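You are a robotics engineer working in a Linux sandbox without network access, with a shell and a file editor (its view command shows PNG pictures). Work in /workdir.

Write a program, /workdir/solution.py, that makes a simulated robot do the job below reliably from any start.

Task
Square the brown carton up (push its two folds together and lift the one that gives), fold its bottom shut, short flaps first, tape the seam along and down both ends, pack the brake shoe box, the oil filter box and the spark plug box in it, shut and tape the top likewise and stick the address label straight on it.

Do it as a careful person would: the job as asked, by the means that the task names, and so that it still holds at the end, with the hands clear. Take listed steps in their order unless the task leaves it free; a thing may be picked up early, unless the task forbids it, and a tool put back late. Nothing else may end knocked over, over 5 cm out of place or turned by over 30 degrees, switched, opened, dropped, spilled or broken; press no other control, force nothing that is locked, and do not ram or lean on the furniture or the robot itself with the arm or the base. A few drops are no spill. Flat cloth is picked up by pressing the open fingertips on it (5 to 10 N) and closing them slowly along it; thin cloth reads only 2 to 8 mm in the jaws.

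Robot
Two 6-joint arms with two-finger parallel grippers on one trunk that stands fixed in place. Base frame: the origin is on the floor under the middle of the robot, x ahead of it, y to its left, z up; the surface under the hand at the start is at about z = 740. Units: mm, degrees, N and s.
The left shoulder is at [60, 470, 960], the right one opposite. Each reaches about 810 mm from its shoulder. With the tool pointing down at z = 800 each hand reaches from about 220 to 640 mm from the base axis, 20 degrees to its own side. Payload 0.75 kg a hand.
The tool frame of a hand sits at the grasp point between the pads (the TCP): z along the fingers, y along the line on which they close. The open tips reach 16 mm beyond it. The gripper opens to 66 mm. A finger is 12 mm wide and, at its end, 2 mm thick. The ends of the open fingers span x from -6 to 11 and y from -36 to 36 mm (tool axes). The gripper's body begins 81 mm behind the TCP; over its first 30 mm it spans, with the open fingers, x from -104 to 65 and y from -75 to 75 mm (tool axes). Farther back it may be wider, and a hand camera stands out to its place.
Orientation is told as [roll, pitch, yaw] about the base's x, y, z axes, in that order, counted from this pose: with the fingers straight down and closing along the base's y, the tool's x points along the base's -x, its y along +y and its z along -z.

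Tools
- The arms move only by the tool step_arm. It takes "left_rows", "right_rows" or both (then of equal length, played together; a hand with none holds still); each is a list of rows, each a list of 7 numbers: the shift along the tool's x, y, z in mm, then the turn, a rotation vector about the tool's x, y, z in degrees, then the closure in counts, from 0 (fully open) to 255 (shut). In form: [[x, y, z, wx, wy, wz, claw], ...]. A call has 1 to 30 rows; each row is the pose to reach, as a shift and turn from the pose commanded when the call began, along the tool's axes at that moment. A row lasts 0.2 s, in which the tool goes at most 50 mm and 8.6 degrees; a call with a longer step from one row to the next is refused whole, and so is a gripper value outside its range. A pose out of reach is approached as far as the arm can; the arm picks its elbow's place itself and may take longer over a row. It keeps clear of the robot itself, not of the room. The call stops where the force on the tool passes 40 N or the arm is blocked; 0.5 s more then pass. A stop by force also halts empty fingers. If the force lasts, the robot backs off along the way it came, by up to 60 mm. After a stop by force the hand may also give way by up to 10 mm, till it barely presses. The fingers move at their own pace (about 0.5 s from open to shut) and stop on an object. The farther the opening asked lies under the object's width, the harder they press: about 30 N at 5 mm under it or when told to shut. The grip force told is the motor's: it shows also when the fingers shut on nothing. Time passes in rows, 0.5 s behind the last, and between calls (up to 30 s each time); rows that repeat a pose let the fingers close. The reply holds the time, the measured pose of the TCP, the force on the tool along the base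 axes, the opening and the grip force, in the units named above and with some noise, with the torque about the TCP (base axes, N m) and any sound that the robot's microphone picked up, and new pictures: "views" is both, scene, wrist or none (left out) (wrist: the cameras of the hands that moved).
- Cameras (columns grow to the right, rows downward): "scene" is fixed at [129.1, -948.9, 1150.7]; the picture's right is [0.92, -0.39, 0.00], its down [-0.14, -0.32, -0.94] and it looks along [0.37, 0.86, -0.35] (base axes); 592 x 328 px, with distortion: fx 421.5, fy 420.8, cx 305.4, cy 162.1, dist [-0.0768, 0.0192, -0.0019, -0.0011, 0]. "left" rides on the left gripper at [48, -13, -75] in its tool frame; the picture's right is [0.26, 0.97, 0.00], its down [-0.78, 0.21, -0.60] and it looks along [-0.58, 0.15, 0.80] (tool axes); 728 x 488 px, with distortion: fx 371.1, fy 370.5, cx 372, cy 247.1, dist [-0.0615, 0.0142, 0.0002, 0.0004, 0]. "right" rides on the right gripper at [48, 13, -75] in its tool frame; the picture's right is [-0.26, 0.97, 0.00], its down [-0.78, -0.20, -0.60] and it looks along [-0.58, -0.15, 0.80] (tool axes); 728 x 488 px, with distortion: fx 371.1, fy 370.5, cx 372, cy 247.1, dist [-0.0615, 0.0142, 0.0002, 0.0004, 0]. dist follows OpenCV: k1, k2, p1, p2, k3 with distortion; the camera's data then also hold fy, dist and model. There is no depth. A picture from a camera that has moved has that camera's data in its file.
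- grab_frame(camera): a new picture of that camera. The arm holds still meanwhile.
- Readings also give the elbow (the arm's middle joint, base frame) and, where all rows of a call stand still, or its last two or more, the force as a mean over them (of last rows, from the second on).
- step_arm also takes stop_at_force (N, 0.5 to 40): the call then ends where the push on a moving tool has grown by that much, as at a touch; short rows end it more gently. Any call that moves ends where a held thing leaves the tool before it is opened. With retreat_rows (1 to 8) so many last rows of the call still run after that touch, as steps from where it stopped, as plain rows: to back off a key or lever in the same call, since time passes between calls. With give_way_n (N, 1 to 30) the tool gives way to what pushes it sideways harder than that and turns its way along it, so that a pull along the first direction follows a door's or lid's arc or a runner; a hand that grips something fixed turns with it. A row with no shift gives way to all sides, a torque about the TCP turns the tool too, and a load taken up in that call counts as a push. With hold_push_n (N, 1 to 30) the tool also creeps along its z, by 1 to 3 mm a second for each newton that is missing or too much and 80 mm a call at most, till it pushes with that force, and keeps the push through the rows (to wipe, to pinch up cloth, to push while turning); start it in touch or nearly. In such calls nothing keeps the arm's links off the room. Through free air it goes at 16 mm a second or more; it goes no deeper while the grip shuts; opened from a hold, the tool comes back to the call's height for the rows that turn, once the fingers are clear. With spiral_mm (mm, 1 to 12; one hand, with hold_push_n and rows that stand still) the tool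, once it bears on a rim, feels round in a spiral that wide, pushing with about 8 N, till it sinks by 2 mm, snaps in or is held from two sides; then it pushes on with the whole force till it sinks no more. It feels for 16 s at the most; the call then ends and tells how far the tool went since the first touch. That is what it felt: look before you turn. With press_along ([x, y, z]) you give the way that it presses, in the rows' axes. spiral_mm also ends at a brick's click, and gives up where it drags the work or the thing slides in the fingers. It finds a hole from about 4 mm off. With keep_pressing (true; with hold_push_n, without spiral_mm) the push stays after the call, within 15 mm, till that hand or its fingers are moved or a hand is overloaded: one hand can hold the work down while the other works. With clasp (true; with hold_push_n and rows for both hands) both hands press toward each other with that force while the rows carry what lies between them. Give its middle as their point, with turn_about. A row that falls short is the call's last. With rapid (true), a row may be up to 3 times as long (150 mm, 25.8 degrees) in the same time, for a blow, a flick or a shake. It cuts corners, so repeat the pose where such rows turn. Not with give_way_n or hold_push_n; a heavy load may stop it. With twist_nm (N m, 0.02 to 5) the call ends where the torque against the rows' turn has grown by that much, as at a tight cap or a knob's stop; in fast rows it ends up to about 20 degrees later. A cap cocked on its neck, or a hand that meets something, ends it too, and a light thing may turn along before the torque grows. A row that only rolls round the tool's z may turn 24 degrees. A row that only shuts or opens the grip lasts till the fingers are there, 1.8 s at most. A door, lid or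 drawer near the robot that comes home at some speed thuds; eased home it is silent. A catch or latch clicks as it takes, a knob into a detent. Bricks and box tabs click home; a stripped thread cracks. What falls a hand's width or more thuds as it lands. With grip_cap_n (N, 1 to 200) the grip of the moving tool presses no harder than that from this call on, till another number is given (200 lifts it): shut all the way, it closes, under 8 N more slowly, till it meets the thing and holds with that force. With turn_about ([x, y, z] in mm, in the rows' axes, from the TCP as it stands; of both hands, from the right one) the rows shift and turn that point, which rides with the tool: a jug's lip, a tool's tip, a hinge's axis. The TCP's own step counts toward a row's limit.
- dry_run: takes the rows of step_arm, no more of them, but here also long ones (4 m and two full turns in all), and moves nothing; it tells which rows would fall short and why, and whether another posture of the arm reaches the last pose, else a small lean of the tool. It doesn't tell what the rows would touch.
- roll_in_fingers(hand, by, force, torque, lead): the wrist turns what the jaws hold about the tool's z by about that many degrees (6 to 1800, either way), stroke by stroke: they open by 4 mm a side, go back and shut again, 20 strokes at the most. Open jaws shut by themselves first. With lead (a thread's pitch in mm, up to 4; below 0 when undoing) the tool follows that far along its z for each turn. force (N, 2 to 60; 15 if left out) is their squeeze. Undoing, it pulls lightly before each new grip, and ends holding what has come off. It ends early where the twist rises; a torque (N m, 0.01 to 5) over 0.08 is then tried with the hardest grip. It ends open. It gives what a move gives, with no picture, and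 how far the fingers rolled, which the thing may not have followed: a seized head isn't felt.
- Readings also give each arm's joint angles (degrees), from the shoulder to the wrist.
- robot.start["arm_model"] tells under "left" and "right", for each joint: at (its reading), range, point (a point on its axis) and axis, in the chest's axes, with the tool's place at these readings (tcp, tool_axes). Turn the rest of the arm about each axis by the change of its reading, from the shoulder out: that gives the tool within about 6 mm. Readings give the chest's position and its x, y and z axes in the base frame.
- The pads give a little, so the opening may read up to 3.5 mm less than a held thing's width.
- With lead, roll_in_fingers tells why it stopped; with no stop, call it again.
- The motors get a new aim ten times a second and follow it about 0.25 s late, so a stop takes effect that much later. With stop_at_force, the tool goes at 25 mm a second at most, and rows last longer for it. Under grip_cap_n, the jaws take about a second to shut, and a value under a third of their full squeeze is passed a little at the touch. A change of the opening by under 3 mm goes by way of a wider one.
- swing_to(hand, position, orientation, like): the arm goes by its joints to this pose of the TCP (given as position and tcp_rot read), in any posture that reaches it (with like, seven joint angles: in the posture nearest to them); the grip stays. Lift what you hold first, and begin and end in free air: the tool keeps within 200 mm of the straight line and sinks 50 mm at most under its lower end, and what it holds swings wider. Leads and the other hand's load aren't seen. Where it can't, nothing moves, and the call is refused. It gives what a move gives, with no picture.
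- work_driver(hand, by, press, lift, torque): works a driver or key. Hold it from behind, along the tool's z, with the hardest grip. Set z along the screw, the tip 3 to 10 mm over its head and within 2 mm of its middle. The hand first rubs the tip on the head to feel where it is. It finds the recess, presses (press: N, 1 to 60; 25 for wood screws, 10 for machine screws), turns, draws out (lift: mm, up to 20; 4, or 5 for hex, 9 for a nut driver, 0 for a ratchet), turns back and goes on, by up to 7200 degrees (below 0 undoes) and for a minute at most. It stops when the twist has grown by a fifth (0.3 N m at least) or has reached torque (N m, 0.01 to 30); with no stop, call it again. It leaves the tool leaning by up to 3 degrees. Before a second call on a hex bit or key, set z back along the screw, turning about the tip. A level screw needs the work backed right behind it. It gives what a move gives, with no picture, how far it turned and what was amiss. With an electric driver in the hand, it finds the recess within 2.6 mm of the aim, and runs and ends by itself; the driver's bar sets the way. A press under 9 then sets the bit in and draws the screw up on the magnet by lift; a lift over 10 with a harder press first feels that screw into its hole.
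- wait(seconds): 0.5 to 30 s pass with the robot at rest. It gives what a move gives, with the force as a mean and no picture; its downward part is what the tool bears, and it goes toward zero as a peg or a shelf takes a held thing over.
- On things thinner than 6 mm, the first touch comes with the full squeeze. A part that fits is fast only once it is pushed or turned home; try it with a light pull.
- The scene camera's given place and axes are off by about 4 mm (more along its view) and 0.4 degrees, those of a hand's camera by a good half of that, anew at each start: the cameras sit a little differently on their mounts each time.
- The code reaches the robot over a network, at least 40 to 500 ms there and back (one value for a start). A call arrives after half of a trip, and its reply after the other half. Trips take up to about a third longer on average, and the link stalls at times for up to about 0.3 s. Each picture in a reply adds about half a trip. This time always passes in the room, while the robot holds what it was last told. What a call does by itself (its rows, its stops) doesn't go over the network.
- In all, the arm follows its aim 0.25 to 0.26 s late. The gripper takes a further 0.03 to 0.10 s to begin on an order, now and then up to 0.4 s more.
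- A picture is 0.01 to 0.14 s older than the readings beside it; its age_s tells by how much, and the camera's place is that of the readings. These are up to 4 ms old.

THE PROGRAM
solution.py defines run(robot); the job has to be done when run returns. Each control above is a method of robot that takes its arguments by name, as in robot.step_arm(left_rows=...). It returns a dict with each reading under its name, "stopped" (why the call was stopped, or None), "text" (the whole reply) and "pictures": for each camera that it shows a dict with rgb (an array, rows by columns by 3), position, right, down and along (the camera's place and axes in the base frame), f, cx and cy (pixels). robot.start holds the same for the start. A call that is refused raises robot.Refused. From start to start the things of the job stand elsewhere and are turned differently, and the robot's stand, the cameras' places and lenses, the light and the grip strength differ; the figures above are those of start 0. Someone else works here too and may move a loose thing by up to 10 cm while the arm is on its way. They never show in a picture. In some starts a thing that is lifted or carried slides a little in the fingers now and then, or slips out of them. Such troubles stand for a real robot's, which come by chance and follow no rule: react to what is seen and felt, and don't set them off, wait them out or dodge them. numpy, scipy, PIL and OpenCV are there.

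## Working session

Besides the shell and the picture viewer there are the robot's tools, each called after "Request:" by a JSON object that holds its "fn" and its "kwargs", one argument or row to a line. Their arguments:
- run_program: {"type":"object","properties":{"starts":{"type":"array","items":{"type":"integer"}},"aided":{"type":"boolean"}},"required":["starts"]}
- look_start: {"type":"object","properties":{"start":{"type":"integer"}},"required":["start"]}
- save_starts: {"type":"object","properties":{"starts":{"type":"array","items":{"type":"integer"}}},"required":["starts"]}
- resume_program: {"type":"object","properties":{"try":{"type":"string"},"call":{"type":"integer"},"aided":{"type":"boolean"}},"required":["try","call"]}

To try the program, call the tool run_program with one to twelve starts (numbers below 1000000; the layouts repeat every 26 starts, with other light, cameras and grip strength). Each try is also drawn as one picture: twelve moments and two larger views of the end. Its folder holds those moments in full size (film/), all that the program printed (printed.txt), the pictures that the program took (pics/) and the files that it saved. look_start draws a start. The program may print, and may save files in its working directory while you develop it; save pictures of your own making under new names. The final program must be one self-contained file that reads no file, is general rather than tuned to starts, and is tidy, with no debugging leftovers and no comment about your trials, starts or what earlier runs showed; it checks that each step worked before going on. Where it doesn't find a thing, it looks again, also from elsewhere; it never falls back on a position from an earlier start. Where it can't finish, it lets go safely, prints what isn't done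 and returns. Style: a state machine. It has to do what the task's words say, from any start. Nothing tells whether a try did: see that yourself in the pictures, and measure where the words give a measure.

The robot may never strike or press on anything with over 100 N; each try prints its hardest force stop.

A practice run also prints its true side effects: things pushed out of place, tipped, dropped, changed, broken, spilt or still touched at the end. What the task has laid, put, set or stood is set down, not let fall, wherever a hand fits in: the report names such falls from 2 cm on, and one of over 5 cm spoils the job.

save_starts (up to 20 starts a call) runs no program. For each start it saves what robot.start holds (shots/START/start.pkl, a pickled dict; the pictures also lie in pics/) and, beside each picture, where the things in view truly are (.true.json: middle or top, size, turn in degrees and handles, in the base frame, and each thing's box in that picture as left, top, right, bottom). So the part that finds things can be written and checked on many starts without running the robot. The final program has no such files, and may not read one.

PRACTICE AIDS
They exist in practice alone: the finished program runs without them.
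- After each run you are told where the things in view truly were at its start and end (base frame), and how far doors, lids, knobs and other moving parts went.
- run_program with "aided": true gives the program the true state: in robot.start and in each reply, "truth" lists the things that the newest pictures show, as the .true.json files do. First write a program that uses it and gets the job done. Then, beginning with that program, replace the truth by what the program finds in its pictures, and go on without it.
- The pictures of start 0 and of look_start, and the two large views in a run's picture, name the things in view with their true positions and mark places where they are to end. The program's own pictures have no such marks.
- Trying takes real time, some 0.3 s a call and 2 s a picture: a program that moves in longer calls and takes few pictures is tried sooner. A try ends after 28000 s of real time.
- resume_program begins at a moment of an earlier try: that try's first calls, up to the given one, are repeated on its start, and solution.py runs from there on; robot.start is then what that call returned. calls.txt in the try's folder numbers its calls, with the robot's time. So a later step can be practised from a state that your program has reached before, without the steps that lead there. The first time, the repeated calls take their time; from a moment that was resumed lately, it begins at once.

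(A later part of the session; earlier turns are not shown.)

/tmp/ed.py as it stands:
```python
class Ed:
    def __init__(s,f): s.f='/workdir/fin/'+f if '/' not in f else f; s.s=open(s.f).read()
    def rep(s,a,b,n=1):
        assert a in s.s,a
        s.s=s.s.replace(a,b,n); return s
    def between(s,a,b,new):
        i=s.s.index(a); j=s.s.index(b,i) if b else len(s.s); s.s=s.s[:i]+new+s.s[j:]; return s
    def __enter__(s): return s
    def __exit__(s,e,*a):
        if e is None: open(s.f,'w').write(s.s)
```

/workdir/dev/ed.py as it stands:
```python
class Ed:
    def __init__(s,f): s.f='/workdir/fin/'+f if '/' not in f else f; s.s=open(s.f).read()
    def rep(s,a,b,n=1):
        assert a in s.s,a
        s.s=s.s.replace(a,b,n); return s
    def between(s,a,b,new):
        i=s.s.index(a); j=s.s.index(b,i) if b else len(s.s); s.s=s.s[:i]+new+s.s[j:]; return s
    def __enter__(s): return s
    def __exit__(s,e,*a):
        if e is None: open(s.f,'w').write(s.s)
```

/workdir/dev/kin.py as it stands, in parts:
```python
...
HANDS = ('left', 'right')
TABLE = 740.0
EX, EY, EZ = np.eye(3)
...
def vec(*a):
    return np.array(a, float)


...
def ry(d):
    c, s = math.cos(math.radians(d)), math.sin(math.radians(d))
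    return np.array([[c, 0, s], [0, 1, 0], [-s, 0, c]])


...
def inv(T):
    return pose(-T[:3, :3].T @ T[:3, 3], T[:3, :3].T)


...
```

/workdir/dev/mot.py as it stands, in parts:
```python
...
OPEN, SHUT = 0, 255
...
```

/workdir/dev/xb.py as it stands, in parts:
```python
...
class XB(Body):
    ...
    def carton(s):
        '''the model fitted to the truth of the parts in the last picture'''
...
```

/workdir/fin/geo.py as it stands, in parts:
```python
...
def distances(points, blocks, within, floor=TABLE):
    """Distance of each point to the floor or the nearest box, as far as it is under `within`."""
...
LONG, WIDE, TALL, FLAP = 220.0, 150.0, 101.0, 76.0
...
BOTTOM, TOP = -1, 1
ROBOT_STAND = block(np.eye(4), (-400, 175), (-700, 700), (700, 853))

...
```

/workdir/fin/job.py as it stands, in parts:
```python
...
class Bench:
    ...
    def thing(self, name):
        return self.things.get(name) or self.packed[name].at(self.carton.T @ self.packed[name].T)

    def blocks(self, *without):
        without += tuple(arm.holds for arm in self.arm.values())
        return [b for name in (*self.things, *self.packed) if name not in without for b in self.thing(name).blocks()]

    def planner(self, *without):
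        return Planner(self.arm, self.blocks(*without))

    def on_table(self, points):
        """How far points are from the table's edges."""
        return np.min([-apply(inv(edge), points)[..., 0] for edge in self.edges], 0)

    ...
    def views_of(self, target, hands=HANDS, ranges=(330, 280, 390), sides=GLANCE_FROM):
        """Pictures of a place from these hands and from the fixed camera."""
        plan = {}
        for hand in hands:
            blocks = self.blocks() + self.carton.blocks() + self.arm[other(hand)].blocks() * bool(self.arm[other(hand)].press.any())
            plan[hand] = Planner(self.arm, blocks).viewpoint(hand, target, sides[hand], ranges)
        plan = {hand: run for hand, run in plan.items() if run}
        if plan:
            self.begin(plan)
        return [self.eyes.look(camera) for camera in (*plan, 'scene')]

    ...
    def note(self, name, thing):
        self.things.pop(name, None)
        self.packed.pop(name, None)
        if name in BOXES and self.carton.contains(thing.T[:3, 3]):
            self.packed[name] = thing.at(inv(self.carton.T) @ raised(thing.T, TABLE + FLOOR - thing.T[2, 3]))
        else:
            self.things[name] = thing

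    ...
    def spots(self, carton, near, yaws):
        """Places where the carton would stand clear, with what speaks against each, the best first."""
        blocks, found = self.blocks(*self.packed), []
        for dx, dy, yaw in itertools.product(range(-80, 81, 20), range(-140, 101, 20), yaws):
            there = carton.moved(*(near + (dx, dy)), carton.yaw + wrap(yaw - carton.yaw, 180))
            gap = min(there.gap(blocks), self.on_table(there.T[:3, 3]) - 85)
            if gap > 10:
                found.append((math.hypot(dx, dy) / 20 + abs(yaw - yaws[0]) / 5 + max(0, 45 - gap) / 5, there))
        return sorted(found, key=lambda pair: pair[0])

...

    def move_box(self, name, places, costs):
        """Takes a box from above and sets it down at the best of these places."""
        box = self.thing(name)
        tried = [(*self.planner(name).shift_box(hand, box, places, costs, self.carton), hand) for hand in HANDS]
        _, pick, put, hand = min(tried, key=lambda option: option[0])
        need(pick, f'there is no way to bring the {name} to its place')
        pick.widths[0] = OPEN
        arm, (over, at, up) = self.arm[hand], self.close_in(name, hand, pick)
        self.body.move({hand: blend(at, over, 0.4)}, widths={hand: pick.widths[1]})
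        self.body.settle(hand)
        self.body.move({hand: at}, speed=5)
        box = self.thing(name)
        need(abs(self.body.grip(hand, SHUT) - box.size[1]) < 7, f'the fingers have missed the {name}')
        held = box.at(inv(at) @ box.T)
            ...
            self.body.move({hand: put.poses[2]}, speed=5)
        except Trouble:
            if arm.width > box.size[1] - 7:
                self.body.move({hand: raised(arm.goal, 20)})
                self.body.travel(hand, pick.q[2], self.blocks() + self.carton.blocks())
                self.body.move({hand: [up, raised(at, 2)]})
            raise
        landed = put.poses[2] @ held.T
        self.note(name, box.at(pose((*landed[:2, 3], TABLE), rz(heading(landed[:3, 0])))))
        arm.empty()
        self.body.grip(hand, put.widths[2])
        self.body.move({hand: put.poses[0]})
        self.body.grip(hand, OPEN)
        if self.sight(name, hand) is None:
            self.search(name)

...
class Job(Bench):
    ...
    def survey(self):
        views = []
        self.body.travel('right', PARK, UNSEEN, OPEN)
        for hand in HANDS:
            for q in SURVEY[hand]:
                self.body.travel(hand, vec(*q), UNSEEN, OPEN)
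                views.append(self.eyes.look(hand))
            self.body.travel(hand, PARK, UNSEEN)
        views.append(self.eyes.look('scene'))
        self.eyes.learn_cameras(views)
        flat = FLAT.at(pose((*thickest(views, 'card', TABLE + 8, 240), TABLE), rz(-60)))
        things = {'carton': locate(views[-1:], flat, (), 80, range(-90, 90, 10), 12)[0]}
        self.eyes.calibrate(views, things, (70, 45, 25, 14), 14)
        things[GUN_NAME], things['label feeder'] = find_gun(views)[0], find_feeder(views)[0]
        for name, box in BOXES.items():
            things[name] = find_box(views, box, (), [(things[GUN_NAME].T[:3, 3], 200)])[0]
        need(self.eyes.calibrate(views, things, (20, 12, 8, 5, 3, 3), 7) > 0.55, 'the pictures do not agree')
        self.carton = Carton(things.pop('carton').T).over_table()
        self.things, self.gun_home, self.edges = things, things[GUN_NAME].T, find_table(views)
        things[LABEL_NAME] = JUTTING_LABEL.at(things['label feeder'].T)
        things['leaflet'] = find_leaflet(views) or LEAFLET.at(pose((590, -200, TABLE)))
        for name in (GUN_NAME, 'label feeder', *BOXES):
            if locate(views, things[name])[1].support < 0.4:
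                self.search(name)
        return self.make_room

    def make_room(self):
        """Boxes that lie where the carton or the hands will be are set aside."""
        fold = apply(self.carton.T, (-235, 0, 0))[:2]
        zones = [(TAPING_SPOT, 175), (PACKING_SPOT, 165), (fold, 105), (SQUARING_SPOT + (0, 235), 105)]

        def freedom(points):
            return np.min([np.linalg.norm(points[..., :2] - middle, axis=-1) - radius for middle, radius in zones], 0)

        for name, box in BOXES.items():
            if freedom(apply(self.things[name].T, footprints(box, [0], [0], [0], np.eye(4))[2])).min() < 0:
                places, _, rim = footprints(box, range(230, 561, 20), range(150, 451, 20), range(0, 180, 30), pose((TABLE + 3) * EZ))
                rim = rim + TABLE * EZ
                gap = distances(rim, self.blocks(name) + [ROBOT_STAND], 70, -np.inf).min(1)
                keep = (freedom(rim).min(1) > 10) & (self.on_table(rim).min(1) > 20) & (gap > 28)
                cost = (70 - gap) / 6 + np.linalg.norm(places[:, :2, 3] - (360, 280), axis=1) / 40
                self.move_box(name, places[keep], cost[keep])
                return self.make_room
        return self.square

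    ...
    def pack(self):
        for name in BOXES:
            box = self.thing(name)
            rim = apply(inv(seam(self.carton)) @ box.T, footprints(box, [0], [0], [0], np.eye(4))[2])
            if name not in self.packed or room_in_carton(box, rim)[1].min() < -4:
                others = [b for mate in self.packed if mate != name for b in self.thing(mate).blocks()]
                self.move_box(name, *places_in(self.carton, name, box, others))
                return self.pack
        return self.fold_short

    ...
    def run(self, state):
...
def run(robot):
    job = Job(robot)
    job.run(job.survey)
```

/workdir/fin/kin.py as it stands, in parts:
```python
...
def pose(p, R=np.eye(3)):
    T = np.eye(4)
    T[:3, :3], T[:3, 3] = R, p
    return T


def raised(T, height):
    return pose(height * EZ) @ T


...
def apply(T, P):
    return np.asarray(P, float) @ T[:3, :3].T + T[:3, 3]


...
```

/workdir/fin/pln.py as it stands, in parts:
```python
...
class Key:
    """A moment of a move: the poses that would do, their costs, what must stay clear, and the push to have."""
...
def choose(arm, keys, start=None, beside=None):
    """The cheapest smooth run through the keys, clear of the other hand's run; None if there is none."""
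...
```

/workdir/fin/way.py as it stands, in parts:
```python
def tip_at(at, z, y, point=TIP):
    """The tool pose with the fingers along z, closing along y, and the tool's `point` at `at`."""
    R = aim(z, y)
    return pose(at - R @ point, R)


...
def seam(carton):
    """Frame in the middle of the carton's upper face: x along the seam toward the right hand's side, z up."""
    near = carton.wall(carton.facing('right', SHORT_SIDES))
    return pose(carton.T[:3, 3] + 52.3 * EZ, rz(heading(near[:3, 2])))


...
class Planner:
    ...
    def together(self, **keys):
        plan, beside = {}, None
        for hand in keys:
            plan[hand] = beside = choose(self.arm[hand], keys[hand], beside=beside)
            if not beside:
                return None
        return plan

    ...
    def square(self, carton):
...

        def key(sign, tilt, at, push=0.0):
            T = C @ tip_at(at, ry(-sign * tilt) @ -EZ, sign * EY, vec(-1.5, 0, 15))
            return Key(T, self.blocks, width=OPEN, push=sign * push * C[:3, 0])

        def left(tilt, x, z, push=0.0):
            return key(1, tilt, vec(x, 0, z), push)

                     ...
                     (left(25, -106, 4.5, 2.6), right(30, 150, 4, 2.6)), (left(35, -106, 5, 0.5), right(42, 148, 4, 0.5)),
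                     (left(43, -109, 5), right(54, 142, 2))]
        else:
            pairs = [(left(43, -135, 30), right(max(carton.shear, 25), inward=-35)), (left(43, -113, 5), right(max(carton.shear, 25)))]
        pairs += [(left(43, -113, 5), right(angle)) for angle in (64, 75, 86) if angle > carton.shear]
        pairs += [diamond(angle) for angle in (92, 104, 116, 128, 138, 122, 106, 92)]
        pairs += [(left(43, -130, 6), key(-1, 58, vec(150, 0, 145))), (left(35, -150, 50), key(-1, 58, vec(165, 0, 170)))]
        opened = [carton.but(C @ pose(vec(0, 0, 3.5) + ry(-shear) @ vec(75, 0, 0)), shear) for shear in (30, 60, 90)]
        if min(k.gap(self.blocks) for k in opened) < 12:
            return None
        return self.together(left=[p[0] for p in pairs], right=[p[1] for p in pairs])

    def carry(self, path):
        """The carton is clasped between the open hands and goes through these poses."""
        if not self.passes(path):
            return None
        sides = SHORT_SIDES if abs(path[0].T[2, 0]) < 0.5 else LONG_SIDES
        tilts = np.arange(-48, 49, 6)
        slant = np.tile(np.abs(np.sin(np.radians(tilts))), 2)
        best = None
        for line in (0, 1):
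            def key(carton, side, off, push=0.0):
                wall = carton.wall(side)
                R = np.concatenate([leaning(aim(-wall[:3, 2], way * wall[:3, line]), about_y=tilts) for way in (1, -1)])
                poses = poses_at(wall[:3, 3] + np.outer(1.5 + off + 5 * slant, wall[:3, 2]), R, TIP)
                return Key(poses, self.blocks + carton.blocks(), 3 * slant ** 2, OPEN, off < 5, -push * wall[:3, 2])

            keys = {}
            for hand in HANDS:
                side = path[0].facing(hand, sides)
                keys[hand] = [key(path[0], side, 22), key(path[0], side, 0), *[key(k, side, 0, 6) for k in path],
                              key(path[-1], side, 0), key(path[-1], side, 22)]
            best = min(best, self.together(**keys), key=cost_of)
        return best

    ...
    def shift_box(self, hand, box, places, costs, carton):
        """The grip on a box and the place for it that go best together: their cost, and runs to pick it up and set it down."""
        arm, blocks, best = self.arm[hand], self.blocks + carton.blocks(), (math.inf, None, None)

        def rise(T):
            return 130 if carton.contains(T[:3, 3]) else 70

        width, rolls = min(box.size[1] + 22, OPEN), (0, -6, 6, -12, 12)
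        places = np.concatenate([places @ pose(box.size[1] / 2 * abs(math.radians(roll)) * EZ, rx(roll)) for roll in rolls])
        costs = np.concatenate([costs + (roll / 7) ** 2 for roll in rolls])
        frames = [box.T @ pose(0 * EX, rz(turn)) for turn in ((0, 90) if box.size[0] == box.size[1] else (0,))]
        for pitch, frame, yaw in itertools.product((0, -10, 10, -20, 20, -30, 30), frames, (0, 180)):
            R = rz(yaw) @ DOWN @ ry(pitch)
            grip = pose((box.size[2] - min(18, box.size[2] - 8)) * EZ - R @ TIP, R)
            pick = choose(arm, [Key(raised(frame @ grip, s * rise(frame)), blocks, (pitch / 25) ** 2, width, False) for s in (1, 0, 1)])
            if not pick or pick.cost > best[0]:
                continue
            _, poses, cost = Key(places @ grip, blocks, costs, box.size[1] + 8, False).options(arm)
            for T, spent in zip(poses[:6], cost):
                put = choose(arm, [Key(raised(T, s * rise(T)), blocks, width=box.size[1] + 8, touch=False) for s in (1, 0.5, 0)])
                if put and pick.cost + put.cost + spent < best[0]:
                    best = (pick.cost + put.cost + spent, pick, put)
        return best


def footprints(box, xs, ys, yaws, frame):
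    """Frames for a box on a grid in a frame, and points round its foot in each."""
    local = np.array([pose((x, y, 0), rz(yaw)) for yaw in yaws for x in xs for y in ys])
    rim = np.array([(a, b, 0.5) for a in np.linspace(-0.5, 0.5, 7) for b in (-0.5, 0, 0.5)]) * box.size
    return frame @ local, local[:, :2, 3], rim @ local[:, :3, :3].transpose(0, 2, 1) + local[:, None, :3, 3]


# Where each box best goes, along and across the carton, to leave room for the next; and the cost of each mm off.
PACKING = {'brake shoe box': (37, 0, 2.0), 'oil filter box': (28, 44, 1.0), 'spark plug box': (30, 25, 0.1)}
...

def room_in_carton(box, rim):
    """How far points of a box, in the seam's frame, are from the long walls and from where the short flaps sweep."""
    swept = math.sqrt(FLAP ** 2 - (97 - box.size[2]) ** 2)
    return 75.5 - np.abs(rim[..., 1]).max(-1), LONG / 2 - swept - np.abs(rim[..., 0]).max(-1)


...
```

```bash
cd /workdir/dev; python3 - <<'E'
from ed import Ed
with Ed('geo.py') as e: e.rep("(-400, 175), (-700, 700), (700, 853)","(-400, 168), (-700, 700), (700, 850)")
with Ed('way.py') as e:
    e.between("        def key(sign, tilt, at, push=0.0):","        def left(tilt",'''        def key(sign, tilt, at, push=0.0):
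            return tip_at(at, ry(-sign * tilt) @ -EZ, sign * EY, vec(-1.5, 0, 15)), sign * push * C[:3, 0]

''')
    e.between("        return self.together(left=[p[0]","    def carry(",'''        plan = {}
        for hand, stages in zip(HANDS, zip(*pairs)):
            runs = [choose(self.arm[hand], [Key(C @ pose(y * EY) @ T, self.blocks, abs(y) / 150, OPEN - abs(y), push=push) for T, push in stages])
                    for y in (0, -22, 22)]
            plan[hand] = min(runs, key=lambda run: run.cost if run else math.inf)
        return plan if all(plan.values()) else None

''')
    e.rep("for k in opened) < 12","for k in opened) < 9")
    e.between("# Where each box best goes","def room_in_carton",'''# Where each box goes: along and across the carton, its yaw, and whether it lies on the first box.
PACKING = {'brake shoe box': (35, 0, False), 'oil filter box': (28, 8, False), 'spark plug box': (23, 0, True)}
FLOOR = 7.0


''')
    e.rep("along and across the carton, its yaw, and whether","along and across the carton, and whether")
    e.between("def room_in_carton",None,'''def room_in_carton(rim, top):
    """How far a box's rim, in the seam's frame, is from the long walls and from where the short flaps sweep."""
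    swept = math.sqrt(max(FLAP ** 2 - (TABLE + FLOOR + 95 - top) ** 2, 0))
    return 75.5 - np.abs(rim[..., 1]).max(-1), LONG / 2 - swept - np.abs(rim[..., 0]).max(-1)


def places_in(carton, name, box, packed):
    """Where a box can go in the carton, on its floor or on a box that is large enough, and what each place costs."""
    face, found = seam(carton), []
    for under in [None] + [mate for mate in packed if min(mate.size[:2] - box.size[:2]) > 10]:
        level = under.T[2, 3] + under.size[2] if under else TABLE + FLOOR
        frame = raised(face, level + 3 - face[2, 3])
        places, at, rim = footprints(box, range(-60, 61, 2), range(-45, 46, 5), range(0, 180, 30), frame)
        side, ends = room_in_carton(rim, level + box.size[2])
        keep = (side > 4) & (ends > 2)
        points = apply(frame, rim[keep])
        gap = distances(points, [b for mate in packed if mate is not under for b in mate.blocks()], 20, -np.inf).min(1)
        if under:
            gap = np.minimum(gap, 8 + (under.size[:2] / 2 - np.abs(apply(inv(under.T), points)[..., :2])).min((1, 2)))
        *best, stacked = PACKING[name]
        cost = np.linalg.norm((np.abs(at[keep]) - best) * (1.5, 0.2), axis=1) + (np.maximum(12 - np.minimum(gap, side[keep]), 0) / 3) ** 2
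        found.append((places[keep][gap > 4], cost[gap > 4] + 20 * (stacked != bool(under))))
    return [np.concatenate(part) for part in zip(*found)]
''')
    e.rep("rim = np.array([(a, b, 0.5) for","rim = np.array([(a, b, 0.3) for")
    e.rep("width, rolls = min(box.size[1] + 22, OPEN)","width, rolls = min(box.size[1] + 18, OPEN)")
with Ed('job.py') as e:
    e.rep("thing.at(inv(self.carton.T) @ raised(thing.T, TABLE + FLOOR - thing.T[2, 3]))","thing.at(inv(self.carton.T) @ raised(thing.T, max(TABLE + FLOOR - thing.T[2, 3], 0)))")
    e.rep("pose((*landed[:2, 3], TABLE), rz","pose((*landed[:2, 3], TABLE + (landed[2, 3] > TABLE + 20) * (landed[2, 3] - TABLE - 3)), rz")
    e.rep("room_in_carton(box, rim)[1].min() < -4","room_in_carton(rim, box.T[2, 3] + box.size[2])[1].min() < -4")
    e.rep("others = [b for mate in self.packed if mate != name for b in self.thing(mate).blocks()]","others = [self.thing(mate) for mate in self.packed if mate != name]")
    e.rep('''    def move_box(self, name, places, costs):
        """Takes a box from above and sets it down at the best of these places."""
        box = self.thing(name)
        tried = [(*self.planner(name).shift_box(hand, box, places, costs, self.carton), hand) for hand in HANDS]
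        _, pick, put, hand = min(tried, key=lambda option: option[0])
''','''    def free_places(self, name, ys, best):
        """Places for a box on the table, well clear of all else; with their costs and the box's rim at each."""
        places, _, rim = footprints(self.thing(name), range(230, 561, 20), ys, range(0, 180, 30), raised(np.eye(4), TABLE + 3))
        rim = rim + TABLE * EZ
        gap = distances(rim, self.blocks(name) + self.carton.blocks() + [ROBOT_STAND], 70, -np.inf).min(1)
        keep = (self.on_table(rim).min(1) > 20) & (gap > 25)
        return places[keep], ((70 - gap) / 6 + np.linalg.norm(places[:, :2, 3] - best, axis=1) / 40)[keep], rim[keep]

    def move_box(self, name, places, costs):
        """Takes a box from above and sets it down at the best of these places, or else where both hands reach it."""
        box = self.thing(name)
        for places, costs in ((places, costs), self.free_places(name, range(-10, 200, 15), (300, 150))[:2]):
            tried = [(*self.planner(name).shift_box(hand, box, places, costs, self.carton), hand) for hand in HANDS]
            _, pick, put, hand = min(tried, key=lambda option: option[0])
            if pick:
                break
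''')
    e.between("                places, _, rim = footprints(box, range(230","                return self.make_room",'''                places, costs, rim = self.free_places(name, range(150, 451, 20), (360, 280))
                keep = freedom(rim).min(1) > 10
                self.move_box(name, places[keep], costs[keep])
''')
    e.rep("            if gap > 10:","            if gap > 8:")
E
timeout 580 python3 dry2.py 11 0 1 17 13 2 5 6
```

```text
0  (bl)(ol)(sl) square[drag 350,-270,-75][drag 350,-270,-93] stand[to 340,-150,-107] F turn[slide 360,-170,73] flip[to 340,-10,80] spread pack(bl)<-34,-5,90> pack(ol)<28,0,90> pack(sl)<-24,-15,90> pack F turn[slide 360,-170,-107] label
   FAIL Trouble('there is no place where the arms can work on the carton') label:569>arrange:160>best_spot:153>need:11 | calls 336 pics 84 sim 1130 cpu 83
11  (bl)(sl) square[drag 390,-110,-93] stand[to 400,-90,-107] F turn[slide 400,-90,73] flip[to 380,10,80] spread pack(bl)<34,5,90> pack(ol)<-28,0,90> pack(sl)<24,-0,90> pack fold_sh[slide 400,-110,73] fold_lo tape turn[slide 400,-90,-107] label<32s>
   FAIL Trouble('there is no place where the arms can work on the carton') label:569>arrange:160>best_spot:153>need:11 | calls 321 pics 84 sim 1053 cpu 103
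1  (bl)(sr)(sl) square[drag 410,-270,-109][drag 410,-270,-109][drag 410,-270,-109][drag 410,-270,-109][drag 410,-270,-109]
   FAIL Trouble('the arms find no way to do it') square:377>approach:89>begin:53>need:11 | calls 81 pics 20 sim 197 cpu 25
13  (bl)
   FAIL Trouble('there is no way to bring the spark plug box to its place')om:367>move_box:221>need:11 | calls 15 pics 0 sim 33 cpu 1
2  (sl) square[drag 330,-150,-87][drag 330,-150,-87][drag 330,-150,-87][drag 330,-150,-87][drag 330,-150,-87]<35s> stand[to 400,-90,-87] F turn[slide 400,-110,73] flip
   FAIL Trouble('the arms find no way to do it') flip:533>tip_over:61>tip_over:196>approach:89>begin:53>need:11 | calls 189 pics 58 sim 582 cpu 68
17  (bl)(sl) square[drag 330,-210,-87][drag 330,-210,-87][drag 330,-210,-87][drag 330,-210,-87][drag 330,-210,-87]<33s> stand[to 326,-138,-87] fold_sh[slide 340,-130,-107] fold_lo tape turn[slide 380,-150,73] flip
   FAIL Trouble('the arms find no way to do it') flip:533>tip_over:61>tip_over:196>approach:89>begin:53>need:11 | calls 210 pics 62 sim 659 cpu 76
5  (bl)(sl) square[drag 350,-170,-93] stand[to 380,-90,-107] F turn[slide 380,-110,73] flip[to 400,-90,73] spread[slide 340,-10,80] pack(bl)<34,5,90> pack(ol)<-28,-0,90> pack(sl)<24,0,90> pack F turn[slide 380,-110,-107] label<36s>
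   FAIL Trouble('there is no place where the arms can work on the carton') label:569>arrange:160>best_spot:153>need:11 | calls 323 pics 84 sim 1074 cpu 107
Still running in the background as job /tmp/bash_jobs.1000/a8390123c4ae (pid 8533).
```

```bash
cd /workdir; ls; wc -l fin/*.py dev/*.py | tail -60; ps aux | grep python | head
```

```text
__pycache__
dev
fin
pics
runs
shots
solution.py
start0
view
   643 fin/job.py
   164 fin/kin.py
   229 fin/mot.py
    68 fin/obj.py
   237 fin/per.py
   120 fin/pln.py
    32 fin/vis.py
   395 fin/way.py
    91 dev/ba.py
    10 dev/base.py
    23 dev/cal.py
    23 dev/cal0.py
    43 dev/cal1.py
    25 dev/cal2.py
    16 dev/cal3.py
    38 dev/cal4.py
     6 dev/ck.py
     2 dev/ck_state.py
    44 dev/design.py
    44 dev/dry.py
    80 dev/dry2.py
    14 dev/e_a.py
    24 dev/e_cal.py
    26 dev/e_gun.py
    32 dev/e_gun2.py
    12 dev/e_hand.py
    18 dev/e_s.py
    21 dev/e_sq.py
    27 dev/e_sq2.py
     3 dev/e_sq3.py
    27 dev/e_tape.py
    10 dev/ed.py
    43 dev/fitcal.py
    20 dev/fitsag.py
   159 dev/geo.py
   148 dev/kin.py
    31 dev/lay.py
    30 dev/lib.py
    18 dev/mont.py
   248 dev/mot.py
    12 dev/nose.py
    33 dev/obj.py
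   236 dev/per.py
   103 dev/pln.py
    36 dev/pt.py
    16 dev/sift_test.py
    19 dev/t_gun.py
    13 dev/t_gun2.py
    24 dev/t_map.py
    13 dev/t_survey.py
    27 dev/tools.py
    41 dev/vis.py
   109 dev/xb.py
    75 dev/xbot.py
    64 dev/xc.py
    92 dev/xf.py
    58 dev/xg.py
    31 dev/xs.py
     7 dev/zoom.py
  4661 total
agent     8668  0.0  0.0   4320  2676 ?        S    12:30   0:00 grep python
```

```bash
cd /workdir/fin; cat way.py
```

```text
def tip_at(at, z, y, point=TIP):
    """The tool pose with the fingers along z, closing along y, and the tool's `point` at `at`."""
    R = aim(z, y)
    return pose(at - R @ point, R)


def leaning(R, about_x=(0,), about_y=(0,)):
    return np.array([R @ rx(a) @ ry(b) for a in about_x for b in about_y])


def one_finger(R, toward, width):
    """In tool axes, the tip of the finger that lies more `toward` a direction."""
    side = np.sign(R[:, :, 1] @ toward)
    return TIP - EZ + np.outer(side * (width / 2 + 1), EY)


def path_of(carton, x, y, turn, steps):
    """The carton at even steps of a shift to (x, y) and a turn."""
    return [carton.moved(*(carton.T[:2, 3] + s * (vec(x, y) - carton.T[:2, 3])), carton.yaw + s * turn)
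            for s in np.linspace(0, 1, steps + 1)]


def seam(carton):
    """Frame in the middle of the carton's upper face: x along the seam toward the right hand's side, z up."""
    near = carton.wall(carton.facing('right', SHORT_SIDES))
    return pose(carton.T[:3, 3] + 52.3 * EZ, rz(heading(near[:3, 2])))


def gun_on(face, x, z, lean=64.0):
    """The gun's frame with its roller at (x, z) of the seam's frame and its handle leaning ahead."""
    return face @ pose((x, 0, z), aim(EY, -EX) @ rz(lean)) @ pose(-ROLLER)


def gun_tipped(home, pitch, height=0.0):
    """The gun at its place on the table, tipped up about its nose."""
    return home @ pose((150, 0, height), ry(pitch)) @ pose((-150, 0, 0))


def label_grip(label, x, z, grip):
    """The tool pose with the fingertips x from the label's near end and z over it; `grip` is the hand's yaw and way up."""
    return label @ tip_at(vec(x - LABEL_LENGTH / 2, 0, z), rz(grip[0]) @ ry(25) @ EX, grip[1] * EZ)


def tippings(carton, end, x, y, turn):
    """Paths just over the table that bring one end of the carton up and its middle to (x, y)."""
    axis, start = EX if abs(carton.T[2, 0]) < 0.5 else EZ, carton.T[:3, 3]
    shift = vec(x, y, start[2]) - start
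    moves = np.linspace(0, 1, 2 + int(max(np.linalg.norm(shift) / 50, abs(turn) / 15)))
    for angle in (-90, 90, -180, 180):
        if end * (carton.T[:3, :3] @ expm(angle * axis))[2, 1] > 0.9:
            rolls = np.linspace(0, 1, 1 + abs(angle) // 15)
            for shares in ([(m, 0) for m in moves] + [(1, r) for r in rolls[1:]], [(0, r) for r in rolls] + [(m, 1) for m in moves[1:]]):
                path = [carton.but(pose(start + m * shift, rz(m * turn) @ carton.T[:3, :3] @ expm(r * angle * axis))) for m, r in shares]
                yield [carton, *[k.over_table(14) for k in path], path[-1].over_table(2)]


PLAY, GRIPPED_AT, USUAL_HOLD = 6.5, -82.0, vec(-100, 0, 29, 84, -6.5)
STRADDLE, HOLD_AT, STRIP_STARTS = 30.0, -90.0, (-55.0, 15.0)


def strip(first):
    """The stages of a strip of tape: the roller's x and z in the seam's frame, the gun's lean, the push down and inward."""
    cut = [(113 + max(12, -26.6 * math.sin(math.radians(lean - 70.2))), -50, lean, 0, 3) for lean in (54, 46, 40, 34, 26)]
    return {'hover': [(first, 45, 64, 0, 0)], 'land': [(first, 13, 64, 0, 0), (first, 13, 64, 6, 0)],
            'along': [(65, 13, 64, 6, 0)], 'to the edge': [(106, 13, 64, 6, 0)],
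            'over': [(106, 16, 64, 0, 0), (134, 9, 64, 0, 0)], 'round': [(134, -6, 64, 0, 0), (127, -6, 64, 0, 0)],
            'down': [(125, -6, 64, 0, 6), (125, -50, 64, 0, 6)], 'cut': cut,
            'away': [(cut[-1][0], -50, 26, 0, 0), (160, -50, 26, 0, 0), (200, 80, 26, 0, 0)]}


class Planner:
    """Finds the hands' runs for the steps of the job, round the boxes in `blocks`; each plan is None if there is none."""

    def __init__(self, arms, blocks):
        self.arm, self.blocks = arms, blocks

    def together(self, **keys):
        plan, beside = {}, None
        for hand in keys:
            plan[hand] = beside = choose(self.arm[hand], keys[hand], beside=beside)
            if not beside:
                return None
        return plan

    def passes(self, cartons, margin=8.0):
        need = min(margin, cartons[0].gap(self.blocks) - 1)
        return all(carton.gap(self.blocks) >= need for carton in cartons[1:])

    def viewpoint(self, hand, target, side, ranges, spread=35.0):
        """The hand's camera looks at the target from about that side."""
        along = (AXES @ CAMERA[hand][:3, :3] @ rx(14))[:, :, 2]
        off = np.degrees(np.arccos(np.clip(along @ -unit(side), -1, 1)))
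        near = off < spread
        poses = [poses_at(target - far * along[near], AXES[near], CAMERA[hand][:3, 3]) for far in ranges]
        cost = np.add.outer(np.arange(len(ranges)), 6 * (off[near] / spread) ** 2).ravel()
        return choose(self.arm[hand], [Key(np.concatenate(poses), self.blocks, cost, OPEN, False)])

    def drag(self, carton, x, y, turn, hands=HANDS):
        """Fingertips pressed on the flat carton draw it over the table."""
        path = path_of(carton, x, y, turn, 2 + int(abs(turn) / 15))
        if not self.passes(path):
            return None
        spots = [vec(a, b, 0) for a, b in ((-135, 0), (-100, 100), (-100, -100), (0, 110))]
        spot = max(spots, key=lambda p: unit(p) @ path[len(path) // 2].T[1, :3]) if len(hands) == 2 else 0 * EX
        keys = {}
        for hand in hands:
            at = [apply(k.T, (spot if hand == 'left' else -spot) + 3 * EZ) for k in path]
            pull = 2.3 * unit(at[-1] - at[0] + 1e-6) - 7 * EZ
            keys[hand] = [pointing(at[0] + 30 * EZ, self.blocks, -EZ, 50, touch=False), pointing(at[0], self.blocks, -EZ, 50, push=-7 * EZ),
                          *[pointing(p, self.blocks, -EZ, 50, push=pull) for p in at[1:]],
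                          pointing(at[-1] + 30 * EZ, self.blocks, -EZ, 50, touch=False)]
        return self.together(**keys)

    def square(self, carton):
        """The folds are pushed together, the right one is lifted, and the creases are bent on till the tube stays square."""
        C, hinge, flat = pose((*carton.wall('front')[:2, 3], TABLE), rz(carton.yaw)), vec(110, 0, 3.5), carton.shear < 15

        def key(sign, tilt, at, push=0.0):
            return tip_at(at, ry(-sign * tilt) @ -EZ, sign * EY, vec(-1.5, 0, 15)), sign * push * C[:3, 0]

        def left(tilt, x, z, push=0.0):
            return key(1, tilt, vec(x, 0, z), push)

        def right(angle, radius=140, inward=0, push=0.0):
            at = hinge + ry(-angle) @ vec(radius, 0, (radius - 150) / 4) - inward * EX
            return key(-1, min(32 + 0.4 * angle, 58), at, push)

        def diamond(angle):
            tipped = max(angle - 92, 0)
            return (key(1, 43 + tipped / 3, vec(110, 0, 5) + ry(tipped) @ vec(-222, 0, 0)), right(min(angle, 92)))

        if flat:
            pairs = [(left(25, -122, 30), key(-1, 32, vec(272, 0, 30))), (left(25, -119, 4.5), key(-1, 32, vec(269, 0, 8.7))),
                     *[(left(25, -106, 4.5, 5), key(-1, 32, vec(256 - up * up / 300, 0, 8.7 + up), 5)) for up in (0, 20, 45)],
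                     (left(25, -106, 4.5, 2.6), right(30, 150, 4, 2.6)), (left(35, -106, 5, 0.5), right(42, 148, 4, 0.5)),
                     (left(43, -109, 5), right(54, 142, 2))]
        else:
            pairs = [(left(43, -135, 30), right(max(carton.shear, 25), inward=-35)), (left(43, -113, 5), right(max(carton.shear, 25)))]
        pairs += [(left(43, -113, 5), right(angle)) for angle in (64, 75, 86) if angle > carton.shear]
        pairs += [diamond(angle) for angle in (92, 104, 116, 128, 138, 122, 106, 92)]
        pairs += [(left(43, -130, 6), key(-1, 58, vec(150, 0, 145))), (left(35, -150, 50), key(-1, 58, vec(165, 0, 170)))]
        opened = [carton.but(C @ pose(vec(0, 0, 3.5) + ry(-shear) @ vec(75, 0, 0)), shear) for shear in (30, 60, 90)]
        if min(k.gap(self.blocks) for k in opened) < 9:
            return None
        plan = {}
        for hand, stages in zip(HANDS, zip(*pairs)):
            runs = [choose(self.arm[hand], [Key(C @ pose(y * EY) @ T, self.blocks, abs(y) / 150, OPEN - abs(y), push=push) for T, push in stages])
                    for y in (0, -22, 22)]
            plan[hand] = min(runs, key=lambda run: run.cost if run else math.inf)
        return plan if all(plan.values()) else None

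    def carry(self, path):
        """The carton is clasped between the open hands and goes through these poses."""
        if not self.passes(path):
            return None
        sides = SHORT_SIDES if abs(path[0].T[2, 0]) < 0.5 else LONG_SIDES
        tilts = np.arange(-48, 49, 6)
        slant = np.tile(np.abs(np.sin(np.radians(tilts))), 2)
        best = None
        for line in (0, 1):
            def key(carton, side, off, push=0.0):
                wall = carton.wall(side)
                R = np.concatenate([leaning(aim(-wall[:3, 2], way * wall[:3, line]), about_y=tilts) for way in (1, -1)])
                poses = poses_at(wall[:3, 3] + np.outer(1.5 + off + 5 * slant, wall[:3, 2]), R, TIP)
                return Key(poses, self.blocks + carton.blocks(), 3 * slant ** 2, OPEN, off < 5, -push * wall[:3, 2])

            keys = {}
            for hand in HANDS:
                side = path[0].facing(hand, sides)
                keys[hand] = [key(path[0], side, 22), key(path[0], side, 0), *[key(k, side, 0, 6) for k in path],
                              key(path[-1], side, 0), key(path[-1], side, 22)]
            best = min(best, self.together(**keys), key=cost_of)
        return best

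    def slide(self, carton, x, y, turn):
        """Two fingertips on opposite walls move the standing carton over the table."""
        path = path_of(carton, x, y, turn, 1 + int(max(abs(turn) / 15, np.linalg.norm(vec(x, y) - carton.T[:2, 3]) / 40)))
        if not self.passes(path):
            return None

        def key(k, side, off, push=0.0):
            at, out = k.wall(side)[:3, 3] + 10 * EZ, k.wall(side)[:3, 2]
            return pointing(at + (1.5 + off) * out, self.blocks + k.blocks(), -out - 0.5 * EZ, touch=off < 5, push=-push * out)

        keys = {}
        for hand in HANDS:
            side = carton.moved(x, y, carton.yaw + turn / 2).facing(hand)
            keys[hand] = [key(carton, side, 20), key(carton, side, 2), *[key(k, side, 2, 4.5) for k in path],
                          key(path[-1], side, 2), key(path[-1], side, 20)]
        return self.together(**keys)

    def short_flaps(self, carton, end):
        """Each open hand folds a short flap in with one finger and pinches it against its wall, so that it stays down."""
        keys = {}
        for hand in HANDS:
            side = carton.facing(hand, SHORT_SIDES)
            wall, upright = carton.wall(side), carton.flap(side, end, 0)
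            R = np.concatenate([leaning(aim(-EZ, way * wall[:3, 2]), way * np.arange(0, 25, 6), range(-24, 25, 6)) for way in (1, -1)])

            def key(at, blocks, width=OPEN, straight=0, **more):
                poses = [poses_at(at + x * wall[:3, 0], R, one_finger(R, -wall[:3, 2], width)) for x in (-12, 0, 12)]
                cost = np.tile(straight * (R[:, :, 2] @ wall[:3, 2] / 0.2) ** 2, 3)
                return Key(np.concatenate(poses), self.blocks + blocks, cost, width, **more)

            def rest(angle):
                return carton.folded(SHORT_SIDES, end, angle).blocks((side, end))

            first = carton.flap(side, end, min(carton.flaps[side, end], 0))
            keys[hand] = [key(apply(first, (0, 54, 22)), carton.blocks(), touch=False), key(apply(first, (0, 54, 2.5)), rest(0))]
            for angle in (15, 35, 55, 75, 95):
                flap = carton.flap(side, end, angle)
                keys[hand].append(key(apply(flap, (0, 54, 2.5)), rest(angle), push=-3.5 * flap[:3, 2]))
            long_parts = carton.blocks()[:6]
            keys[hand] += [key(apply(upright, (0, -34, -52)), rest(125), straight=2, push=-2 * EZ),
                           key(apply(upright, (0, -36, -16)), long_parts, 17, 4, push=-2 * EZ)]
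        return self.together(**keys)

    def holding(self, carton, height, push=0.0):
        """The left fingertips astride the seam at its far end, leaving room for the gun."""
        face = seam(carton)
        R = np.concatenate([rz(yaw) @ leaning(aim(-EZ, way * face[:3, 1]), about_y=range(-50, 51, 10)) for way in (1, -1) for yaw in (-12, 0, 12)])
        poses = poses_at(apply(face, (HOLD_AT, 0, height + 1)), R, TIP - EZ)
        blocks = self.blocks + carton.blocks() + GUN.at(gun_on(face, -55, 13)).blocks()
        return Key(poses, blocks, (R[:, :, 2] @ face[:3, 0] - 0.5) ** 2 * 8, STRADDLE, push=-push * EZ)

    def long_flaps(self, carton, end):
        """The hands fold the long flaps, the right one first; the left ends with a fingertip on each."""
        face, keys = seam(carton), {}
        sides = {hand: carton.facing(hand, LONG_SIDES) for hand in HANDS}
        angles = {hand: np.linspace(carton.flaps[sides[hand], end] - 3, 90, count) for hand, count in zip(HANDS, (7, 6))}
        angles['right'] = np.append(angles['right'], 90)
        stages = [carton.but(flaps={(sides[hand], end): angles[hand][i] for hand in HANDS}) for i in range(7)]

        def key(hand, stage, off, push=0.0):
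            flap, out = stage.flap(sides[hand], end), carton.wall(sides[hand])[:3, 2]
            blocks = self.blocks + (stage.blocks() if off > 5 else stage.blocks((sides[hand], end)))
            at = apply(flap, (0, 61, 1.5 + off)) + (HOLD_AT if hand == 'left' else HOLD_AT + 55) * face[:3, 0]
            how = dict(touch=off < 5, push=-push * flap[:3, 2])
            if hand == 'right':
                return pointing(at, blocks, -flap[:3, 2] - EZ - 0.6 * out - 0.6 * face[:3, 0], **how)
            rolls = np.linspace(0, min(90 - stage.flaps[sides[hand], end], 80), 6)
            R = np.concatenate([leaning(aim(-flap[:3, 2], way * flap[:3, 1]), way * rolls, range(-50, 51, 10)) for way in (1, -1)])
            if off > 5:
                at = at - 12 * flap[:3, 2] - 30 * R[:, :, 2]
            return Key(poses_at(at, R, one_finger(R, -flap[:3, 1], STRADDLE)), blocks, width=STRADDLE, **how)

        for hand in HANDS:
            keys[hand] = [key(hand, stages[0], 20), key(hand, stages[0], 1), *[key(hand, stage, 1, 4.5) for stage in stages[1:]]]
        keys['left'][-1] = self.holding(stages[-1], 0, 5)
        return self.together(**keys)

    def hold(self, carton):
        return self.together(left=[self.holding(carton, 25), self.holding(carton, 0), self.holding(carton, 0, 5)])

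    def brace(self, carton):
        """The left fingertips against the far wall."""
        face = seam(carton)
        return self.together(left=[pointing(apply(face, (-113.5 - off, 0, -27)), self.blocks + carton.blocks(), face[:3, 0] - EZ, touch=off < 5)
                                   for off in (25, 1)])

    def spread(self, carton):
        """The long top flaps are bent outward, to make room for the hand."""
        keys = {}
        for hand, along in zip(HANDS, (-1, 1)):
            side, ahead = carton.facing(hand, LONG_SIDES), along * seam(carton)[:3, 0]

            def key(angle, off, push=0.0, height=0.0):
                stage = carton.folded(LONG_SIDES, TOP, angle)
                flap = stage.flap(side, TOP)
                at = apply(flap, (0, 58, -1.5 - off)) + 25 * ahead + height * EZ
                return pointing(at, self.blocks + stage.blocks((side, TOP)), -EZ - 0.9 * ahead, 35, push=push * flap[:3, 2])

            first = max(carton.flaps[long, TOP] for long in LONG_SIDES)
            keys[hand] = [key(first, 16, height=50), key(first, 16), key(first, 1),
                          *[key(angle, 1, 4.5) for angle in np.linspace(first, -75, 5)[1:]], key(-50, 1), key(-30, 5, height=35)]
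        return self.together(**keys)

    def tape(self, carton, first, hold):
        """The gun hangs at one end of its play in the fingers and lies at the other while it is pressed on the top."""
        keys = [Key(gun_on(seam(carton), x, z, lean) @ inv(gun_in_hand(np.append(hold[:4], PLAY if down else -PLAY))),
                    self.blocks + carton.blocks(), width=22, touch=False) for x, z, lean, down, _ in sum(strip(first).values(), [])]
        return self.together(right=keys)

    def carry_gun(self, goal, hold, blocks=()):
        """The hanging gun goes to a pose by an even turn, which keeps its weight from twisting it in the fingers."""
        arm, grip = self.arm['right'], inv(gun_in_hand(hold))
        held = [ball for T, half in GUN.at(inv(grip)).blocks() for ball in balls((-half, half), T)]
        shifts = np.array(list(itertools.product((-80, -40, 0, 40), (-60, 0, 60), (-40, 0, 40, 80, 120))))
        keys = []
        for s in np.linspace(0, 1, 7)[1:]:
            T, bulge = blend(arm.goal, goal @ grip, s), math.sin(math.pi * s)
            keys.append(Key([pose(bulge * shift) @ T for shift in shifts], self.blocks + list(blocks),
                            (((shifts - 40 * EZ) / 60) ** 2).sum(1), 22, False, held=held if s < 1 else ()))
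        return choose(arm, keys, arm.q)

    def pick_gun(self, home):
        """The handle is gripped from above and drawn up, the nose staying on the table till the gun hangs."""
        stages = ((0, 100, 0), (0, 29, 0), (30, 150, 10), (60, 273, 20), (80, 353, 28))
        return choose(self.arm['right'], [Key(home @ pose((GRIPPED_AT + ahead, HANDLE_MIDDLE[1], z), ry(-tilt) @ DOWN), self.blocks, width=54, touch=False)
                                          for ahead, z, tilt in stages])

    def lay_gun(self, home, hold, start=None):
        """The gun's nose is set on the table and its handle lowered."""
        def key(pitch, height):
            slipped = vec(*hold[:3], hold[3] * pitch / 70, 0)
            return Key(gun_tipped(home, pitch, height) @ inv(gun_in_hand(slipped)), self.blocks, width=22, touch=False)

        return choose(self.arm['right'], [key(70, 8), *[key(pitch, 0) for pitch in np.linspace(70, 0, 8)]], start)

    def pinch_label(self, hand, label, grip, carton):
        return choose(self.arm[hand], [Key(label_grip(label, x, z, grip), self.blocks + carton.blocks(), (grip[0] / 20) ** 2, 26)
                                       for x, z in ((-40, 12), (-15, 0), (17, 0), (18, 20), (22, 50), (22, 100))])

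    def lay_label(self, hand, place, grip, carton):
        """One hand brings the label and slides out from under it while the other presses it on."""
        blocks, ahead = self.blocks + carton.blocks(), place[:3, 0]
        bring = [Key(label_grip(place, x, z, grip), blocks, width=12) for x, z in ((17, 100), (17, 6), (17, 6), (-10, 5), (-50, 5), (-70, 60))]
        press = [pointing(apply(place, (15, 0, z)), blocks, -EZ - ahead, 40, touch=z < 5, push=-push * EZ)
                 for z, push in ((60, 0), (30, 0), (1, 0), (1, 8), (1, 0), (30, 0))]
        return self.together(**{hand: bring, other(hand): press})

    def dab(self, hand, at, carton):
        return self.together(**{hand: [pointing(at + z * EZ, self.blocks + carton.blocks(), -EZ, 50, touch=z < 5, push=-push * EZ)
                                       for z, push in ((25, 0), (1, 0), (1, 8), (1, 0), (25, 0))]})

    def reach_inside(self, carton):
        """Whether the left hand gets down to all of the carton's floor."""
        face, plan = seam(carton), {}
        R = np.concatenate([leaning(aim(-EZ, way * face[:3, 0]), about_y=range(-20, 21, 10)) for way in (1, -1)])
        for spot in itertools.product((-36, 36), (-35, 35)):
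            plan[spot] = choose(self.arm['left'], [Key(poses_at(apply(face, (*spot, z)), R, TIP), self.blocks, width=OPEN) for z in (50, -85)])
        return plan if all(plan.values()) else None

    def shift_box(self, hand, box, places, costs, carton):
        """The grip on a box and the place for it that go best together: their cost, and runs to pick it up and set it down."""
        arm, blocks, best = self.arm[hand], self.blocks + carton.blocks(), (math.inf, None, None)

        def rise(T):
            return 130 if carton.contains(T[:3, 3]) else 70

        width, rolls = min(box.size[1] + 18, OPEN), (0, -6, 6, -12, 12)
        places = np.concatenate([places @ pose(box.size[1] / 2 * abs(math.radians(roll)) * EZ, rx(roll)) for roll in rolls])
        costs = np.concatenate([costs + (roll / 7) ** 2 for roll in rolls])
        frames = [box.T @ pose(0 * EX, rz(turn)) for turn in ((0, 90) if box.size[0] == box.size[1] else (0,))]
        for pitch, frame, yaw in itertools.product((0, -10, 10, -20, 20, -30, 30), frames, (0, 180)):
            R = rz(yaw) @ DOWN @ ry(pitch)
            grip = pose((box.size[2] - min(18, box.size[2] - 8)) * EZ - R @ TIP, R)
            pick = choose(arm, [Key(raised(frame @ grip, s * rise(frame)), blocks, (pitch / 25) ** 2, width, False) for s in (1, 0, 1)])
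            if not pick or pick.cost > best[0]:
                continue
            _, poses, cost = Key(places @ grip, blocks, costs, box.size[1] + 8, False).options(arm)
            for T, spent in zip(poses[:6], cost):
                put = choose(arm, [Key(raised(T, s * rise(T)), blocks, width=box.size[1] + 8, touch=False) for s in (1, 0.5, 0)])
                if put and pick.cost + put.cost + spent < best[0]:
                    best = (pick.cost + put.cost + spent, pick, put)
        return best


def footprints(box, xs, ys, yaws, frame):
    """Frames for a box on a grid in a frame, and points round its foot in each."""
    local = np.array([pose((x, y, 0), rz(yaw)) for yaw in yaws for x in xs for y in ys])
    rim = np.array([(a, b, 0.3) for a in np.linspace(-0.5, 0.5, 7) for b in (-0.5, 0, 0.5)]) * box.size
    return frame @ local, local[:, :2, 3], rim @ local[:, :3, :3].transpose(0, 2, 1) + local[:, None, :3, 3]


# Where each box goes: along and across the carton, and whether it lies on the first box.
PACKING = {'brake shoe box': (35, 0, False), 'oil filter box': (28, 8, False), 'spark plug box': (23, 0, True)}
FLOOR = 7.0


def room_in_carton(rim, top):
    """How far a box's rim, in the seam's frame, is from the long walls and from where the short flaps sweep."""
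    swept = math.sqrt(max(FLAP ** 2 - (TABLE + FLOOR + 95 - top) ** 2, 0))
    return 75.5 - np.abs(rim[..., 1]).max(-1), LONG / 2 - swept - np.abs(rim[..., 0]).max(-1)


def places_in(carton, name, box, packed):
    """Where a box can go in the carton, on its floor or on a box that is large enough, and what each place costs."""
    face, found = seam(carton), []
    for under in [None] + [mate for mate in packed if min(mate.size[:2] - box.size[:2]) > 10]:
        level = under.T[2, 3] + under.size[2] if under else TABLE + FLOOR
        frame = raised(face, level + 3 - face[2, 3])
        places, at, rim = footprints(box, range(-60, 61, 2), range(-45, 46, 5), range(0, 180, 30), frame)
        side, ends = room_in_carton(rim, level + box.size[2])
        keep = (side > 4) & (ends > 2)
        points = apply(frame, rim[keep])
        gap = distances(points, [b for mate in packed if mate is not under for b in mate.blocks()], 20, -np.inf).min(1)
        if under:
            gap = np.minimum(gap, 8 + (under.size[:2] / 2 - np.abs(apply(inv(under.T), points)[..., :2])).min((1, 2)))
        *best, stacked = PACKING[name]
        cost = np.linalg.norm((np.abs(at[keep]) - best) * (1.5, 0.2), axis=1) + (np.maximum(12 - np.minimum(gap, side[keep]), 0) / 3) ** 2
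        found.append((places[keep][gap > 4], cost[gap > 4] + 20 * (stacked != bool(under))))
    return [np.concatenate(part) for part in zip(*found)]
```

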